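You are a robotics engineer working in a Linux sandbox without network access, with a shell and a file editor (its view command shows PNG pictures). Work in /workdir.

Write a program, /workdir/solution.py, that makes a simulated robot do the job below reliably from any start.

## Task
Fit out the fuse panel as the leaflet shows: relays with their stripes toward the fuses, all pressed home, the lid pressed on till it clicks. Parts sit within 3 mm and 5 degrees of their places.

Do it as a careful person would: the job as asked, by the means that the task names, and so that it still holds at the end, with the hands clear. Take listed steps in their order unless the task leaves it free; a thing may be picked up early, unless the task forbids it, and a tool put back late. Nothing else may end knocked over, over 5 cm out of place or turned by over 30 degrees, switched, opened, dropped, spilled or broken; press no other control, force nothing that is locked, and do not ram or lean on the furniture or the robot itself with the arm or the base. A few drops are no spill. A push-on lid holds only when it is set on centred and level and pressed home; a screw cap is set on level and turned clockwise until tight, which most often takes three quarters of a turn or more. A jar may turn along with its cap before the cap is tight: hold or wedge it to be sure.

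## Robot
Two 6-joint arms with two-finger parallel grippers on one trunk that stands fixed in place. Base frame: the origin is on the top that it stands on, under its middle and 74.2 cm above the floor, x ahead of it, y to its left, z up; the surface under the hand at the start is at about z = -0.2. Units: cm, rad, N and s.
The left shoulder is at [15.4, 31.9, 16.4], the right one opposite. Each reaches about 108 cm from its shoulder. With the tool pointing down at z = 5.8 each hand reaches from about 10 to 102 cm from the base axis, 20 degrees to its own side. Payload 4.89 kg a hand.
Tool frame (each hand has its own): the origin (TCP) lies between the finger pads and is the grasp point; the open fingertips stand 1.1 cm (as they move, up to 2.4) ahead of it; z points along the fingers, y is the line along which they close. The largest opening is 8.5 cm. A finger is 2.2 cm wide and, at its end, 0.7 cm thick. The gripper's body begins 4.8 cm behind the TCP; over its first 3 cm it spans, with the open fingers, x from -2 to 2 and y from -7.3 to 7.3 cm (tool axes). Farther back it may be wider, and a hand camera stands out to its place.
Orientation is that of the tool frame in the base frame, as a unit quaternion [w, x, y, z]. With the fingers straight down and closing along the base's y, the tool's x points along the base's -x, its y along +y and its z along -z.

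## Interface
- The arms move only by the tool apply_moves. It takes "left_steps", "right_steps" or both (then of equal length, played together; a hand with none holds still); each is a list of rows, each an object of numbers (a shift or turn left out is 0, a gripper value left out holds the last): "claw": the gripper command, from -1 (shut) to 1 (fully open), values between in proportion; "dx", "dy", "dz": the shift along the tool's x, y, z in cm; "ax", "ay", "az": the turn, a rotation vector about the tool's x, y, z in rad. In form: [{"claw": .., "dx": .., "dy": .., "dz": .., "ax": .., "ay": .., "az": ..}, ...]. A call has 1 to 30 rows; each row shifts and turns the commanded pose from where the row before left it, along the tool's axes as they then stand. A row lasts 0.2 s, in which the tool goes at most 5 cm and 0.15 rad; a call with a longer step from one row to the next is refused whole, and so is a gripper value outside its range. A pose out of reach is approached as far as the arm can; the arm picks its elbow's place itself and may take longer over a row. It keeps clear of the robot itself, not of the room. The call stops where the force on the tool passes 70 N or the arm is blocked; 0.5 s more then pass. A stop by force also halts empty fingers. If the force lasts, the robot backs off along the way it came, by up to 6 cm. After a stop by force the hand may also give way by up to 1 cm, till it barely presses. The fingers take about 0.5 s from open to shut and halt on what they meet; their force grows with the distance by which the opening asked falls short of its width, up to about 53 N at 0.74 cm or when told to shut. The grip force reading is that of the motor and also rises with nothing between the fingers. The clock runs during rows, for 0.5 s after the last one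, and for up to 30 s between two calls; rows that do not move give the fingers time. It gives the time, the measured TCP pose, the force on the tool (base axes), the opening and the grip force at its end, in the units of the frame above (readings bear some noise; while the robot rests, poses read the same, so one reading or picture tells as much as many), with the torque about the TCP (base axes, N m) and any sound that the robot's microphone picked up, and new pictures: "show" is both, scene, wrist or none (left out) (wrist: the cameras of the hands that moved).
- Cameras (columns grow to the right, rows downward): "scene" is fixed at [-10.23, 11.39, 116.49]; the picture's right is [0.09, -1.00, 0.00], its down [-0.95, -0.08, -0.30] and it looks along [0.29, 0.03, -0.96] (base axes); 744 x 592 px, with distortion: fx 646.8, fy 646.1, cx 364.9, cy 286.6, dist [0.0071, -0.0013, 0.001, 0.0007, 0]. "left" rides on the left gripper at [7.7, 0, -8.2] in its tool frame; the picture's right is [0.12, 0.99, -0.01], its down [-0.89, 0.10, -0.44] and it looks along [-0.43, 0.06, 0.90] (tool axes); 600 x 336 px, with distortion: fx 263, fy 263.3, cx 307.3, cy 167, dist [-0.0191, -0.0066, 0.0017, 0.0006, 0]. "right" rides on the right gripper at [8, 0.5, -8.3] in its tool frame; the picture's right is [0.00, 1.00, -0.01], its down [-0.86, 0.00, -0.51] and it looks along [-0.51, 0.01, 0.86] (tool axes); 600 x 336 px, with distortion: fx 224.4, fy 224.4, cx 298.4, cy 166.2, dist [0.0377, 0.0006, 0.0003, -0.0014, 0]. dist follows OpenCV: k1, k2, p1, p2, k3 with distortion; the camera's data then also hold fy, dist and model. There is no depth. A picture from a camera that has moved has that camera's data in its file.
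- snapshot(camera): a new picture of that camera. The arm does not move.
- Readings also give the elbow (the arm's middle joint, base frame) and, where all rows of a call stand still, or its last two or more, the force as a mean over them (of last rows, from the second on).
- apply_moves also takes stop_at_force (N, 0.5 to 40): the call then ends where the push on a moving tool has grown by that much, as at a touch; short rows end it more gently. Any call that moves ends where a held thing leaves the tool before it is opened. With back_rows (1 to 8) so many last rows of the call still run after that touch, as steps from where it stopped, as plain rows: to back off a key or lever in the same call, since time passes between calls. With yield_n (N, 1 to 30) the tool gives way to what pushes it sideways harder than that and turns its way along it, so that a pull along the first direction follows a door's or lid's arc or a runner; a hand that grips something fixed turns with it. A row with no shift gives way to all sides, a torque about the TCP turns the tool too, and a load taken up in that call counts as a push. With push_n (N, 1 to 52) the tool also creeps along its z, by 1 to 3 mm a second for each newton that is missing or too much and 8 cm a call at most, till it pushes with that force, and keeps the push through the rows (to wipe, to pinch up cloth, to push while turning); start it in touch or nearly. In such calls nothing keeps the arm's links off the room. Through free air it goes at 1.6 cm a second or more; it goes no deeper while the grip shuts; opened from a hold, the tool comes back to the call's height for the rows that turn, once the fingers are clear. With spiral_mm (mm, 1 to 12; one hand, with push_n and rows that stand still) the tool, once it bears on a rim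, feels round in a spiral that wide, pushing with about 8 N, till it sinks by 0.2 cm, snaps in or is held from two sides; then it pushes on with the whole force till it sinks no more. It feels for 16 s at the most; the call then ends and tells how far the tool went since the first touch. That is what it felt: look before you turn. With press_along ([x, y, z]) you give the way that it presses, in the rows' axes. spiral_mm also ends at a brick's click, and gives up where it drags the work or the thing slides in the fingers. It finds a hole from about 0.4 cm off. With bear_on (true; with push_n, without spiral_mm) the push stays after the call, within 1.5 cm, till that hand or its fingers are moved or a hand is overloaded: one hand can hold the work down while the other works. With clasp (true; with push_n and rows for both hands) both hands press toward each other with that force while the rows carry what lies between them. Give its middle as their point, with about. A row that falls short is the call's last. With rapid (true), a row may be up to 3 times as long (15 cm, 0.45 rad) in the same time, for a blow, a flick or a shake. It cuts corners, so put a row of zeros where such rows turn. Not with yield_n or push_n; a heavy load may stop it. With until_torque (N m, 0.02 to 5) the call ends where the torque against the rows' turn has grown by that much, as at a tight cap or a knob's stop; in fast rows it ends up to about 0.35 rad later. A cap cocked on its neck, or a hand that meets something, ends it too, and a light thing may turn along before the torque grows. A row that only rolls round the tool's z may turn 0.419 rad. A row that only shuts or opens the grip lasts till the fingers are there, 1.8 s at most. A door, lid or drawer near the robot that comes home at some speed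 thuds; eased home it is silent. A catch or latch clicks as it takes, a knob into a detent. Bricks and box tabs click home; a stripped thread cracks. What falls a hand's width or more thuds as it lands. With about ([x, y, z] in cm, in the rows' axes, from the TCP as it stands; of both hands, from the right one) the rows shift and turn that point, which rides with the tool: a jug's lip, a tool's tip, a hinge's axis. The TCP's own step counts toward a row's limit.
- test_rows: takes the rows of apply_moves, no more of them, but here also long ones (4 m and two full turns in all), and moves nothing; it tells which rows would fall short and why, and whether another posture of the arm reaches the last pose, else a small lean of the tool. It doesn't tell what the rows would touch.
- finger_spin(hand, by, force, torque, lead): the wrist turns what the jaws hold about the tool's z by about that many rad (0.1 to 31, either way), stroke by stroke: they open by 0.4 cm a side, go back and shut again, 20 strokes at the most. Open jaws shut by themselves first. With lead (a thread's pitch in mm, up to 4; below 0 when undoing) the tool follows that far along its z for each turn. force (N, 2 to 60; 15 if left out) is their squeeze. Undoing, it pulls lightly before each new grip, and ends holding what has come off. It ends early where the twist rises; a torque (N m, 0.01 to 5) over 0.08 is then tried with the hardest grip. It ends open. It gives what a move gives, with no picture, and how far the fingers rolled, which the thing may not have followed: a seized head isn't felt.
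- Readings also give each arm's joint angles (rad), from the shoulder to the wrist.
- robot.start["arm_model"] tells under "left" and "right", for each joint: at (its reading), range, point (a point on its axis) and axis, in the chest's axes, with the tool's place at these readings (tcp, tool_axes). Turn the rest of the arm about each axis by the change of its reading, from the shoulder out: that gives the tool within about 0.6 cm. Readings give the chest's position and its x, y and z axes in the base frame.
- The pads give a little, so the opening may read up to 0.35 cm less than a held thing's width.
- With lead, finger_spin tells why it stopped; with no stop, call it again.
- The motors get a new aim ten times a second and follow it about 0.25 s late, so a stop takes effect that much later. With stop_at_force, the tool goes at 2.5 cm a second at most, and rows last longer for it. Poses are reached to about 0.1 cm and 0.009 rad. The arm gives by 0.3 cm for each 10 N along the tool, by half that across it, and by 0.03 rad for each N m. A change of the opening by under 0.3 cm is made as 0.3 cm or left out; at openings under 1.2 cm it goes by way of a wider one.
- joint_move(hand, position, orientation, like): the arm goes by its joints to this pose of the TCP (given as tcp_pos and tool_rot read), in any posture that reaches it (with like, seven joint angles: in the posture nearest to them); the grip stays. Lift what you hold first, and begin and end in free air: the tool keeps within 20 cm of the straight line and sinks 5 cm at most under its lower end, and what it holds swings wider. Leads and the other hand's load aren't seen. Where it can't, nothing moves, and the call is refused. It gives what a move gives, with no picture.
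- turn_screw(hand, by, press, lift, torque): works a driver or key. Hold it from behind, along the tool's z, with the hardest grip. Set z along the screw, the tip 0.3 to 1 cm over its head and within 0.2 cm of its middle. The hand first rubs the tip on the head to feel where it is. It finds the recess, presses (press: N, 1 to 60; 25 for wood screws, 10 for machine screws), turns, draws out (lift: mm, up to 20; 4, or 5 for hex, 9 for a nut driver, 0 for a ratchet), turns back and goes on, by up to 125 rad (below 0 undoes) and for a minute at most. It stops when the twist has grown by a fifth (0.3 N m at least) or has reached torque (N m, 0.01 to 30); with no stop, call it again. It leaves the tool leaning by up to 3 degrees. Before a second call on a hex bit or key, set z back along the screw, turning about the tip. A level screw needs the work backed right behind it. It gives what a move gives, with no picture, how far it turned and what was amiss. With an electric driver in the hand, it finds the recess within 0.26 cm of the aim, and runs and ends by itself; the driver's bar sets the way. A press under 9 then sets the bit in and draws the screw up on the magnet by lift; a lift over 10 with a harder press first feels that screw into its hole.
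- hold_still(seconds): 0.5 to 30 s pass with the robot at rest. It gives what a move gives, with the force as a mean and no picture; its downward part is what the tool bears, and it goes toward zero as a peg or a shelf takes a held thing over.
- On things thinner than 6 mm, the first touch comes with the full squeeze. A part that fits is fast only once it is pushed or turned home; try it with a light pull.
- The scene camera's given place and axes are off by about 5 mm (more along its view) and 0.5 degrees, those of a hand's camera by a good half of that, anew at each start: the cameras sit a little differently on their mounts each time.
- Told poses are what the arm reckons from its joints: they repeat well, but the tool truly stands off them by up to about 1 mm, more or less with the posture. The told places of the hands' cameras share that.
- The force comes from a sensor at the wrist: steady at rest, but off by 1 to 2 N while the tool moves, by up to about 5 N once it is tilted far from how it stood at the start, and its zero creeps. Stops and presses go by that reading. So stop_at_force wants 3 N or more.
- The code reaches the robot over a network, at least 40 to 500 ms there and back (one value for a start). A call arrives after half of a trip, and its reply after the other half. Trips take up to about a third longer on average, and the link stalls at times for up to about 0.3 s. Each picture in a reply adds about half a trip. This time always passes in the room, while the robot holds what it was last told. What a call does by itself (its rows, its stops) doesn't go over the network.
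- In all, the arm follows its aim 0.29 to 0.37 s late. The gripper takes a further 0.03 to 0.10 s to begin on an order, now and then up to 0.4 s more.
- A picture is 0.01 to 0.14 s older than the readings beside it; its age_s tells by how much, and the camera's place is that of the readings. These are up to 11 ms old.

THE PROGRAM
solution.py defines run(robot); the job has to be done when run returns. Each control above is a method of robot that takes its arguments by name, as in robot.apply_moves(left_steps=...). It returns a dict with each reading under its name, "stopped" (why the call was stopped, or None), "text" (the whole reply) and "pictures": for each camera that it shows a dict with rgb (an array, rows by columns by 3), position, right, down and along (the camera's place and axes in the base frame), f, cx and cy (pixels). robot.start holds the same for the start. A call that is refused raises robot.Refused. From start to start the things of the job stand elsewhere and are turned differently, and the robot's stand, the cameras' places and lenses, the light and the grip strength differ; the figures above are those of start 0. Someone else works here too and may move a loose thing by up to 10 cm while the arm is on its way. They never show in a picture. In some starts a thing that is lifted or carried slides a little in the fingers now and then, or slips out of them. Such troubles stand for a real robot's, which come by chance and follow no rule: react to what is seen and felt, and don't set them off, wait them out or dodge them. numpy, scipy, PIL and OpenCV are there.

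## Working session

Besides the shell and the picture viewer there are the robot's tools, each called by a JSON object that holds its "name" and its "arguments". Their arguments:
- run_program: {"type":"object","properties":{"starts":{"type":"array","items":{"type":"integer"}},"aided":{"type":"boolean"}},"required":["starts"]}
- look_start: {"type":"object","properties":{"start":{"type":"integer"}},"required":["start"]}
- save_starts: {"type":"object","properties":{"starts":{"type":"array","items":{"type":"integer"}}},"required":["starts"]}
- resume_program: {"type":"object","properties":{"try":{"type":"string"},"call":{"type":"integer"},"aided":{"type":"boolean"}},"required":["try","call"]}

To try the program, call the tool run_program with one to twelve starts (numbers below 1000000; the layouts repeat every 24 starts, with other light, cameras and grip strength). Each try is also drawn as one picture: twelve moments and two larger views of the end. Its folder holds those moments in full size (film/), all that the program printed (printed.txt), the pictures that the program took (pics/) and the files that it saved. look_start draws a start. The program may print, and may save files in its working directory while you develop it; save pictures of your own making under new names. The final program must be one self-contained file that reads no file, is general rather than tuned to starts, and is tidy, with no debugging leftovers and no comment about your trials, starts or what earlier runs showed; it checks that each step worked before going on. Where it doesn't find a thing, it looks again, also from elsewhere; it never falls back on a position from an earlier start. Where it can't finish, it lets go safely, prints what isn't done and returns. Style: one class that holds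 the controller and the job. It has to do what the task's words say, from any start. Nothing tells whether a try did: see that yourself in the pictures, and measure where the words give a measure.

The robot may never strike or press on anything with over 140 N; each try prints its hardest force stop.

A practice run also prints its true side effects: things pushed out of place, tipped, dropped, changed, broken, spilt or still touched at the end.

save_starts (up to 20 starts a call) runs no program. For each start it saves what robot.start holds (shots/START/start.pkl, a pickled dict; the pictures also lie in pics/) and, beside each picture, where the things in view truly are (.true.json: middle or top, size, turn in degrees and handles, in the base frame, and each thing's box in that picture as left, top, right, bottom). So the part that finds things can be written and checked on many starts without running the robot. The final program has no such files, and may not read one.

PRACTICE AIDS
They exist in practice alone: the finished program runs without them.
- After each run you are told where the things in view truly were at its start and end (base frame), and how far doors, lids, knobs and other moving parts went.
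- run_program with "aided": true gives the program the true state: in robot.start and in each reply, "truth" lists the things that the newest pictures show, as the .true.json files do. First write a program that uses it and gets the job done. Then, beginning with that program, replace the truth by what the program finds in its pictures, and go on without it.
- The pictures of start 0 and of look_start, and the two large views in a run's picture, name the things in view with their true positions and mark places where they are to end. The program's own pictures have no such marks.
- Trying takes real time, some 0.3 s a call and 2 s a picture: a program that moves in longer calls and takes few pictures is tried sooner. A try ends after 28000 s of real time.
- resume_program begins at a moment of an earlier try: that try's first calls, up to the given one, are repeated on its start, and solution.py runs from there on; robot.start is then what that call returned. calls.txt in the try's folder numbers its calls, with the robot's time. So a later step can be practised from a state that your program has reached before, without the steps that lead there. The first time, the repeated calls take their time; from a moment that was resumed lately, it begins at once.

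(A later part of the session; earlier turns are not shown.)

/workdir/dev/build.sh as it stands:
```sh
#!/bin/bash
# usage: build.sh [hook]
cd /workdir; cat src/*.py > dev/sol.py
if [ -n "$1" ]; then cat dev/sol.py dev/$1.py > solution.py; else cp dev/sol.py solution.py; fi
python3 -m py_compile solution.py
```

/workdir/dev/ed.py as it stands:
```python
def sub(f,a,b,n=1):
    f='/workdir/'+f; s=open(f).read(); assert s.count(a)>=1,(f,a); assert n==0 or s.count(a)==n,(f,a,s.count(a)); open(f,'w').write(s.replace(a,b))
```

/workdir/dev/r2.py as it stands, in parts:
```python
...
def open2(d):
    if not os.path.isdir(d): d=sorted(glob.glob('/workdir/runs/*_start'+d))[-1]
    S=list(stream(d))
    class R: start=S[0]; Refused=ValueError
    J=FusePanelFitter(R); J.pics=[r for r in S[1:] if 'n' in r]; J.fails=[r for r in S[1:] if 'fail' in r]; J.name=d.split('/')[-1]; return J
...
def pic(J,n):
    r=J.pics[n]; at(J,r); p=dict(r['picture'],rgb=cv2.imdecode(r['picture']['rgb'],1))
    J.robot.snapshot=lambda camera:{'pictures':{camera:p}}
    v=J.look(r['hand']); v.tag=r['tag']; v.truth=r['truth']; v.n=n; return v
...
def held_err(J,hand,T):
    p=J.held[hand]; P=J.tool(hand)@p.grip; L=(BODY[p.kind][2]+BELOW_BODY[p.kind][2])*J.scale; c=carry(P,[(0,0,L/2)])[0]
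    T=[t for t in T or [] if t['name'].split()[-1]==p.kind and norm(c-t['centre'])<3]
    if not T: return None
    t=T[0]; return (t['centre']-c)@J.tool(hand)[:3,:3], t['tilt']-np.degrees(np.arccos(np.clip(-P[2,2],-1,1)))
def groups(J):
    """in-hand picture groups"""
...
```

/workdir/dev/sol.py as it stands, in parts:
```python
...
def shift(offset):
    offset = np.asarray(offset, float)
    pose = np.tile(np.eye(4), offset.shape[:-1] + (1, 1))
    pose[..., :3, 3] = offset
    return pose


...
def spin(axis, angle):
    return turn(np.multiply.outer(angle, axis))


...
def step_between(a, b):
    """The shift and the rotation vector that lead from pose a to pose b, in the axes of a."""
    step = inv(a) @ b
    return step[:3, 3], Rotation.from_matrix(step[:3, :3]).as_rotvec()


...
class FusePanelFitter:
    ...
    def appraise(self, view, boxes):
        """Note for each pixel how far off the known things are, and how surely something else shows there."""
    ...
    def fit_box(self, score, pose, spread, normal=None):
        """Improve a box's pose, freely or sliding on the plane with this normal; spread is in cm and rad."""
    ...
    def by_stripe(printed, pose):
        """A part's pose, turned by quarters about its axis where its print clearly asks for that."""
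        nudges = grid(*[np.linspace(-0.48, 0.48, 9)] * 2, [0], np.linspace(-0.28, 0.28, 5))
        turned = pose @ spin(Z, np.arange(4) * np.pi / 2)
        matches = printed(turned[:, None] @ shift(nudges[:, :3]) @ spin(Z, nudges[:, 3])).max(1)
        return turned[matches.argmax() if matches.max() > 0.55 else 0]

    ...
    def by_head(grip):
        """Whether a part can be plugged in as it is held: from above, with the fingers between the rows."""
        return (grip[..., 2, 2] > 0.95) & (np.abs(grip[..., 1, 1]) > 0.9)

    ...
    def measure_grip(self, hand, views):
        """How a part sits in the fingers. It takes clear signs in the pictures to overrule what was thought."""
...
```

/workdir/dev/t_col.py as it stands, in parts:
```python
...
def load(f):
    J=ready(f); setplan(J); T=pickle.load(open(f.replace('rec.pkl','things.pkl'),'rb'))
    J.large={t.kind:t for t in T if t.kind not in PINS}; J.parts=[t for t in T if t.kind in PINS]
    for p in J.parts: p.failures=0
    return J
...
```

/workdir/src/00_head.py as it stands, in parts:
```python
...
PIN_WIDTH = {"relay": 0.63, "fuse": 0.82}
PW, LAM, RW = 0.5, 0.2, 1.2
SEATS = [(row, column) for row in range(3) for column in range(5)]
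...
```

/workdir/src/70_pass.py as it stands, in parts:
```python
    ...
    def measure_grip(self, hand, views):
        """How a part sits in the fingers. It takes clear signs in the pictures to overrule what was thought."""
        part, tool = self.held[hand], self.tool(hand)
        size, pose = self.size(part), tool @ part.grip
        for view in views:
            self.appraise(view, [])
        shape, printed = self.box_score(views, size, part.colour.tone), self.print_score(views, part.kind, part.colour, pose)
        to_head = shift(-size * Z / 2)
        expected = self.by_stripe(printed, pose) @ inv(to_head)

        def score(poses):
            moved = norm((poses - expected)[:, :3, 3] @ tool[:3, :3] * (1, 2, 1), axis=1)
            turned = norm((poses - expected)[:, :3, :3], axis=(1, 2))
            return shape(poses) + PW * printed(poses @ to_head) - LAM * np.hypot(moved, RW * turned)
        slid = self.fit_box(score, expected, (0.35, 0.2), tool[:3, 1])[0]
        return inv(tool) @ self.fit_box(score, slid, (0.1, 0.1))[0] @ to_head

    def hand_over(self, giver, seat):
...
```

```bash
cd /workdir; sed -i 's/matches.max() > 0.55/matches.max() > 0.52/' src/50_things.py; dev/build.sh log; head -5 dev/off.py dev/t_col.py dev/t_find.py | cut -c1-150; cat > dev/t_grip.py <<'E'
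import sys; sys.path.insert(0,'/workdir/dev')
from r2 import *
import sol
np.set_printoptions(precision=2,suppress=True,linewidth=220)
out=[]; rnd=np.random.default_rng(1); VAR=eval(os.environ['VAR'])
for d in sys.argv[2:]:
    J=open2(d)
    for h,g in groups(J)[:30]:
        V=[pic(J,n) for n in g]; T=sum([v.truth or [] for v in V],[]); e0=held_err(J,h,T); p=J.held[h]
        if e0 is None or (d.endswith('44') and 28<g[0]<36): continue
        typ='hover' if 'plug_in' in V[0].tag else 'taken' if J.by_head(p.grip) else 'offer'
        for v in V: J.appraise(v,[])
        J.appraise=lambda *a:None
        g0=p.grip.copy(); a=rnd.uniform(0,6.28); c=1.5*Z; S=shift(0.35*np.array([np.cos(a),0,np.sin(a)])+c)@spin(Y,rnd.uniform(-.2,.2))@shift(-c)
        for var in VAR:
            sol.PW,sol.LAM,sol.RW=var; row=[]
            for st in (g0,S@g0):
                p.grip=st; p.grip=J.measure_grip(h,V); e1=held_err(J,h,T); row+=[norm(e1[0]),norm(step_between(g0,p.grip)[1])]
            out.append((J.name,g[0],p.kind,typ,var,norm(e0[0]),*row))
        del J.appraise
pickle.dump(out,open('/workdir/tmp/grip%s.pkl'%sys.argv[1],'wb'))
E
cat > dev/t_grip_sum.py <<'E'
import pickle,numpy as np
np.set_printoptions(precision=2,suppress=True,linewidth=220,floatmode='fixed')
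O=sum([pickle.load(open('/workdir/tmp/grip%d.pkl'%i,'rb')) for i in (0,1)],[])
for k in ('relay','fuse'):
  for t in ('offer','taken','hover'):
   for var in sorted({o[4] for o in O}):
    A=np.array([o[5:] for o in O if o[2:5]==(k,t,var)]); P=lambda i:np.percentile(A[:,i],(50,90,100))
    print(k[0],t,var,'e0',P(0),'still',P(1),P(2),'slid',P(3),P(4))
for o in O:
    if o[5]>.25 or (o[0][-2:],o[1]) in (('24',51),('24',64)): print(o[0][-2:],o[1:5],np.array(o[5:]))
E
export VAR="[(.5,.1,1.2),(.5,.25,1.2)]"; time (OMP_NUM_THREADS=1 python3 dev/t_grip.py 0 runs/014_start25 runs/015_start24 runs/015_start26 runs/015_start32 & OMP_NUM_THREADS=1 python3 dev/t_grip.py 1 runs/015_start37 runs/015_start38 runs/015_start44 runs/015_start46; wait); python3 dev/t_grip_sum.py
```

```text
==> dev/off.py <==
import sys,pickle,glob,time,re
sys.path.insert(0,'/workdir/dev')
from sol import *
np.set_printoptions(precision=2,suppress=True,linewidth=190)
def runs(pat='runs/01*'):

==> dev/t_col.py <==
import sys; sys.path.insert(0,'dev')
from off import *
def setplan(J):
    c=J.pal['left']; h,s=J.hue('left',c); l=J.tone(c)[:,0]; l+=.35-np.average(l,weights=np.exp(-20*s))
    J.plan={k:Item(hue=h[i],saturation=s[i],light=l[i]) for i,k in enumerate(SEATS)}

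==> dev/t_find.py <==
import sys; sys.path.insert(0,'dev')
from t_col import *
def err(J,p,T):
    L=(BODY[p.kind][2]+BELOW_BODY.get(p.kind,(0,0,0))[2])*J.scale; c=carry(p.pose,[(0,0,L/2)])[0]
    T=[t for t in T if (t['name']==p.kind or t['name'].split()[-1]==p.kind)]
r offer (0.5, 0.1, 1.2) e0 [0.11 0.21 0.37] still [0.08 0.17 0.33] [0.04 0.09 3.14] slid [0.09 0.19 0.42] [0.04 0.13 3.14]
r offer (0.5, 0.25, 1.2) e0 [0.11 0.21 0.37] still [0.08 0.16 0.20] [0.03 0.10 3.14] slid [0.09 0.21 0.50] [0.04 0.12 3.14]
r taken (0.5, 0.1, 1.2) e0 [0.10 0.15 0.25] still [0.10 0.18 0.22] [0.04 0.07 3.11] slid [0.12 0.19 0.29] [0.05 0.07 3.10]
r taken (0.5, 0.25, 1.2) e0 [0.10 0.15 0.25] still [0.09 0.16 0.20] [0.03 0.06 3.11] slid [0.11 0.20 0.43] [0.04 0.07 3.11]
r hover (0.5, 0.1, 1.2) e0 [0.12 0.20 0.25] still [0.15 0.29 0.38] [0.05 0.10 0.15] slid [0.21 0.39 0.43] [0.05 0.10 0.14]
r hover (0.5, 0.25, 1.2) e0 [0.12 0.20 0.25] still [0.12 0.20 0.33] [0.04 0.09 0.12] slid [0.18 0.38 0.56] [0.05 0.11 0.19]
f offer (0.5, 0.1, 1.2) e0 [0.10 0.16 0.41] still [0.11 0.16 0.34] [0.09 0.14 0.33] slid [0.11 0.17 0.35] [0.10 0.15 0.33]
f offer (0.5, 0.25, 1.2) e0 [0.10 0.16 0.41] still [0.09 0.14 0.17] [0.06 0.09 0.32] slid [0.11 0.16 0.20] [0.10 0.14 0.33]
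f taken (0.5, 0.1, 1.2) e0 [0.07 0.10 0.15] still [0.10 0.16 0.19] [0.05 0.10 0.21] slid [0.12 0.18 0.21] [0.07 0.14 0.21]
f taken (0.5, 0.25, 1.2) e0 [0.07 0.10 0.15] still [0.08 0.15 0.17] [0.03 0.06 0.15] slid [0.10 0.19 0.25] [0.05 0.15 0.22]
f hover (0.5, 0.1, 1.2) e0 [0.08 0.11 0.18] still [0.11 0.22 0.32] [0.06 0.12 0.23] slid [0.18 0.34 0.50] [0.10 0.23 0.29]
f hover (0.5, 0.25, 1.2) e0 [0.08 0.11 0.18] still [0.08 0.14 0.16] [0.04 0.07 0.08] slid [0.20 0.32 0.39] [0.09 0.20 0.24]
24 (51, 'relay', 'offer', (0.5, 0.1, 1.2)) [0.20 0.33 0.78 0.32 0.76]
24 (51, 'relay', 'offer', (0.5, 0.25, 1.2)) [0.20 0.08 0.24 0.43 0.27]
24 (64, 'relay', 'offer', (0.5, 0.1, 1.2)) [0.21 0.21 0.23 0.14 0.23]
24 (64, 'relay', 'offer', (0.5, 0.25, 1.2)) [0.21 0.19 0.22 0.21 0.23]
38 (102, 'fuse', 'offer', (0.5, 0.1, 1.2)) [0.41 0.06 0.33 0.06 0.33]
38 (102, 'fuse', 'offer', (0.5, 0.25, 1.2)) [0.41 0.05 0.32 0.04 0.33]
44 (27, 'relay', 'offer', (0.5, 0.1, 1.2)) [0.37 0.18 0.03 0.18 0.03]
44 (27, 'relay', 'offer', (0.5, 0.25, 1.2)) [0.37 0.16 0.03 0.16 0.03]
46 (43, 'relay', 'offer', (0.5, 0.1, 1.2)) [0.29 0.13 0.09 0.14 0.10]
46 (43, 'relay', 'offer', (0.5, 0.25, 1.2)) [0.29 0.13 0.10 0.14 0.10]
46 (110, 'fuse', 'offer', (0.5, 0.1, 1.2)) [0.30 0.13 0.14 0.13 0.14]
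46 (110, 'fuse', 'offer', (0.5, 0.25, 1.2)) [0.30 0.13 0.13 0.13 0.15]
real	1m16.250s
user	2m22.517s
sys	0m4.833s
```

```bash
cd /workdir; python3 - <<'E'
import sys; sys.path.insert(0,'dev')
from ed import sub
sub('src/70_pass.py','''        return inv(tool) @ self.fit_box(score, slid, (0.1, 0.1))[0] @ to_head
''','''        options = np.array([expected, slid, self.fit_box(score, slid, (0.1, 0.1))[0]])
        return inv(tool) @ options[np.argmax(score(options) - (0, B1, B2))] @ to_head
''')
sub('src/00_head.py','PW, LAM, RW = 0.5, 0.2, 1.2','PW, LAM, RW, B1, B2 = 0.5, 0.2, 1.2, 0.04, 0.1')
sub('dev/t_grip.py','sol.PW,sol.LAM,sol.RW=var','sol.LAM,sol.B1,sol.B2=var')
E
dev/build.sh log; export VAR="[(.2,.03,.09),(.2,.06,.14)]"; time (OMP_NUM_THREADS=1 python3 dev/t_grip.py 0 runs/014_start25 runs/015_start24 runs/015_start26 runs/015_start32 & OMP_NUM_THREADS=1 python3 dev/t_grip.py 1 runs/015_start37 runs/015_start38 runs/015_start44 runs/015_start46; wait); python3 dev/t_grip_sum.py
```

```text
r offer (0.2, 0.03, 0.09) e0 [0.11 0.21 0.37] still [0.08 0.15 0.20] [0.01 0.09 3.14] slid [0.09 0.18 0.41] [0.03 0.11 3.14]
r offer (0.2, 0.06, 0.14) e0 [0.11 0.21 0.37] still [0.09 0.14 0.22] [0.01 0.09 3.14] slid [0.09 0.19 0.49] [0.03 0.20 3.14]
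r taken (0.2, 0.03, 0.09) e0 [0.10 0.15 0.25] still [0.10 0.17 0.25] [0.01 0.06 3.14] slid [0.12 0.19 0.43] [0.04 0.07 3.14]
r taken (0.2, 0.06, 0.14) e0 [0.10 0.15 0.25] still [0.09 0.17 0.25] [0.00 0.06 3.14] slid [0.12 0.19 0.43] [0.04 0.07 3.14]
r hover (0.2, 0.03, 0.09) e0 [0.12 0.20 0.25] still [0.13 0.25 0.35] [0.04 0.09 0.12] slid [0.18 0.42 0.49] [0.05 0.11 0.18]
r hover (0.2, 0.06, 0.14) e0 [0.12 0.20 0.25] still [0.14 0.23 0.36] [0.02 0.08 0.13] slid [0.18 0.39 0.71] [0.05 0.11 0.19]
f offer (0.2, 0.03, 0.09) e0 [0.10 0.16 0.41] still [0.09 0.13 0.17] [0.00 0.08 0.31] slid [0.12 0.17 0.23] [0.09 0.17 0.32]
f offer (0.2, 0.06, 0.14) e0 [0.10 0.16 0.41] still [0.09 0.13 0.17] [0.00 0.08 0.30] slid [0.13 0.19 0.48] [0.10 0.17 0.33]
f taken (0.2, 0.03, 0.09) e0 [0.07 0.10 0.15] still [0.07 0.15 0.17] [0.00 0.03 0.19] slid [0.09 0.18 0.24] [0.04 0.11 0.22]
f taken (0.2, 0.06, 0.14) e0 [0.07 0.10 0.15] still [0.07 0.10 0.15] [0.00 0.00 0.05] slid [0.10 0.22 0.50] [0.04 0.15 0.22]
f hover (0.2, 0.03, 0.09) e0 [0.08 0.11 0.18] still [0.08 0.14 0.22] [0.00 0.04 0.05] slid [0.20 0.36 0.43] [0.07 0.19 0.27]
f hover (0.2, 0.06, 0.14) e0 [0.08 0.11 0.18] still [0.08 0.14 0.23] [0.00 0.02 0.05] slid [0.19 0.37 0.40] [0.07 0.19 0.23]
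24 (51, 'relay', 'offer', (0.2, 0.03, 0.09)) [0.20 0.20 0.26 0.41 0.27]
24 (51, 'relay', 'offer', (0.2, 0.06, 0.14)) [0.20 0.08 0.25 0.41 0.27]
24 (64, 'relay', 'offer', (0.2, 0.03, 0.09)) [0.21 0.20 0.22 0.18 0.23]
24 (64, 'relay', 'offer', (0.2, 0.06, 0.14)) [0.21 0.20 0.22 0.19 0.23]
38 (102, 'fuse', 'offer', (0.2, 0.03, 0.09)) [0.41 0.06 0.31 0.06 0.32]
38 (102, 'fuse', 'offer', (0.2, 0.06, 0.14)) [0.41 0.05 0.30 0.04 0.33]
44 (27, 'relay', 'offer', (0.2, 0.03, 0.09)) [0.37 0.15 0.03 0.14 0.03]
44 (27, 'relay', 'offer', (0.2, 0.06, 0.14)) [0.37 0.15 0.04 0.15 0.03]
46 (43, 'relay', 'offer', (0.2, 0.03, 0.09)) [0.29 0.13 0.09 0.14 0.10]
46 (43, 'relay', 'offer', (0.2, 0.06, 0.14)) [0.29 0.13 0.09 0.14 0.10]
46 (110, 'fuse', 'offer', (0.2, 0.03, 0.09)) [0.30 0.13 0.07 0.13 0.10]
46 (110, 'fuse', 'offer', (0.2, 0.06, 0.14)) [0.30 0.13 0.07 0.13 0.10]
real	1m21.119s
user	2m30.188s
sys	0m5.694s
```

```bash
cd /workdir; for s in 24 26 32 37 38 44 46; do echo "== $s"; grep -hE "spiral|push_n': 52|stop_at" runs/015_start$s/log.txt | sed -E 's/.*call ([0-9]+) .*\{(.*)\} (.{0,12}).* (None|snap|click|thud) \[.*, (.*)\] F (\[.*\]) w ([0-9.]+) (.*)/\2|\3|\4 z\5 F\6 w\7 \8/; s/.push_n.: 32, .spiral_mm.: 4/SP/; s/.stop_at_force.: 6/T/; s/.push_n.: 52/P/' | awk 'NR<=4 || NR>=NRMAX' NRMAX=$(( $(grep -cE "spiral|push_n': 52|stop_at" runs/015_start$s/log.txt) - 4 )); done
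```

```text
== 24
SP|it sank and |snap z7.42 F[-0.2, 1.3, 1.2] w2.75 [[0.03, -0.18, -0.6]]
SP|it sank and |snap z7.55 F[-0.8, -0.4, 2.3] w2.81 [[-0.01, -0.04, -0.77]]
SP|it sank and |snap z7.47 F[-0.6, 0.7, 2.4] w2.81 [[0.01, 0.02, -0.68]]
SP|it sank and |snap z7.52 F[0.0, 0.4, 1.0] w2.81 [[-0.01, -0.05, -0.74]]
SP|it sank and |snap z6.91 F[0.2, 0.4, 2.3] w0.88 [[0.03, -0.04, -0.88]]
SP|it sank and |snap z6.91 F[0.0, 0.5, 2.0] w0.88 [[0.01, -0.02, -0.94]]
SP|it sank and |None z10.23 F[-0.3, 0.2, 0.0] w1.6 [[-0.02, 0.03, 0.0]]
T|the force on|None z11.73 F[-0.1, 0.2, 2.2] w0.0 []
P||snap z11.6 F[-10.9, 9.5, 52.9] w0.0 []
== 26
SP|it sank and |None z7.19 F[0.5, -0.1, 0.8] w2.68 [[-0.03, -0.31, -0.47]]
T|the force on|None z8.52 F[0.0, 0.5, 1.2] w0.0 []
P|the force on|snap z7.98 F[-1.5, -0.7, 3.0] w0.0 []
SP|it sank and |None z7.2 F[0.2, 0.5, 1.4] w2.68 [[-0.2, -0.21, -0.37]]
SP|it sank and |snap z6.14 F[1.1, 0.4, 1.4] w0.88 [[0.0, 0.04, -0.87]]
SP|it sank and |snap z6.12 F[0.4, 0.0, 2.0] w0.88 [[0.03, 0.03, -0.92]]
SP|it sank and |snap z6.1 F[-0.6, -1.6, 2.2] w0.88 [[0.02, -0.04, -0.79]]
SP|it sank and |snap z6.23 F[0.4, -1.3, 2.2] w0.88 [[0.04, 0.01, -0.93]]
SP|it sank and |snap z9.2 F[-1.2, -0.7, 1.8] w1.51 [[0.01, -0.03, -0.11]]
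== 32
SP|it sank and |snap z6.76 F[0.5, -1.5, 1.3] w2.75 [[-0.02, -0.06, -0.8]]
SP|it sank and |None z7.27 F[0.7, 0.9, 0.0] w2.8 [[-0.14, -0.24, -0.65]]
T|the force on|None z8.55 F[-0.2, 0.6, -0.1] w0.0 []
P|the force on|snap z8.19 F[-0.4, 0.3, 1.3] w0.0 []
SP|it sank and |snap z6.42 F[-0.4, -0.3, 1.5] w0.88 [[0.0, -0.01, -0.87]]
SP|it sank and |snap z6.45 F[-0.2, -1.1, 0.1] w0.88 [[0.0, -0.04, -0.9]]
SP|it sank and |snap z6.41 F[0.4, 0.6, 1.4] w0.88 [[-0.01, 0.02, -0.88]]
SP|it sank and |snap z6.29 F[-0.3, 0.0, 1.6] w0.88 [[0.03, 0.0, -0.88]]
SP|it sank and |snap z9.46 F[-0.8, 2.2, 0.7] w1.55 [[-0.07, 0.0, -0.08]]
== 37
SP|it sank and |None z7.5 F[-1.3, 1.4, 0.7] w2.6 [[-0.09, -0.17, -0.79]]
T|the force on|None z8.78 F[-0.5, 0.8, 1.8] w0.0 []
P||snap z8.51 F[-9.7, -12.1, 49.7] w0.0 []
SP|it sank and |snap z7.28 F[1.1, -0.2, 0.9] w2.6 [[0.03, -0.06, -0.8]]
SP|it sank and |snap z6.75 F[-1.8, 0.3, 1.7] w0.84 [[0.08, -0.15, -0.93]]
T|the force on|None z2.89 F[-1.7, 0.8, 0.9] w2.75 []
SP|it sank and |None z7.27 F[-1.0, -1.0, 1.4] w0.84 [[-0.16, 0.18, -0.42]]
T|the force on|None z8.62 F[-0.1, -0.3, 0.4] w0.0 []
P||snap z8.04 F[-5.8, 9.5, 54.5] w0.0 []
== 38
SP|it sank and |snap z7.3 F[0.0, 0.6, 1.3] w2.73 [[0.23, -0.11, -0.72]]
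SP|it sank and |None z7.86 F[-0.1, 0.6, 0.3] w2.73 [[-0.15, -0.16, -0.29]]
T|the force on|None z9.15 F[0.0, 0.5, -0.2] w0.0 []
P||snap z8.58 F[-8.2, -6.1, 52.0] w0.0 []
T|the force on|None z8.61 F[-0.1, 0.9, -0.2] w0.0 []
P|the force on|snap z8.15 F[0.1, 1.1, 0.3] w0.0 []
SP|it sank and |None z7.26 F[0.4, -0.6, 1.2] w0.88 [[0.13, -0.15, -0.47]]
T|the force on|None z8.64 F[0.4, 0.1, 1.8] w0.0 []
P||snap z8.05 F[-8.6, 17.5, 51.4] w0.0 []
== 44
SP||None z8.4 F[-0.4, -2.8, 9.4] w2.69 [[-0.04, -0.54, -0.04]]
SP||None z8.46 F[1.8, -3.3, 8.0] w2.64 [[-0.66, -0.58, -0.01]]
SP||None z8.46 F[2.4, 0.2, 6.2] w2.64 [[-0.63, -0.97, 0.0]]
SP|it sank and |snap z6.92 F[-1.2, 0.0, 2.4] w2.64 [[-0.01, -0.04, -0.81]]
P||snap z7.75 F[-7.0, -9.1, 52.2] w0.0 []
SP|it sank and |snap z6.43 F[0.4, 0.3, 1.7] w0.83 [[0.02, -0.07, -0.86]]
SP|it sank and |None z6.76 F[-1.0, -0.3, 1.8] w0.83 [[-0.02, 0.04, -0.66]]
T|the force on|None z8.15 F[-1.1, -0.4, 2.6] w0.0 []
P||snap z7.77 F[-6.7, -17.6, 50.8] w0.0 []
== 46
SP|it sank and |None z7.51 F[-1.5, 0.7, 4.8] w2.72 [[-0.03, 0.11, -0.13]]
T|the force on|None z9.19 F[0.2, -1.2, 3.2] w0.0 []
P||snap z8.02 F[-6.7, -18.9, 51.3] w0.0 []
SP|it sank and |None z7.05 F[0.0, -0.7, 1.2] w2.69 [[0.08, -0.2, -0.39]]
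SP|it sank and |snap z6.11 F[-0.8, 0.2, 3.3] w0.88 [[-0.02, 0.03, -0.98]]
SP|it sank and |snap z6.14 F[-0.4, 0.2, 2.8] w0.88 [[0.0, 0.02, -1.0]]
SP|it sank and |None z6.62 F[1.0, 0.5, -0.2] w0.88 [[0.13, -0.17, -0.46]]
T|the force on|None z7.96 F[0.7, 1.0, 0.4] w0.0 []
P||snap z7.5 F[-5.6, -12.1, 53.0] w0.0 []
```

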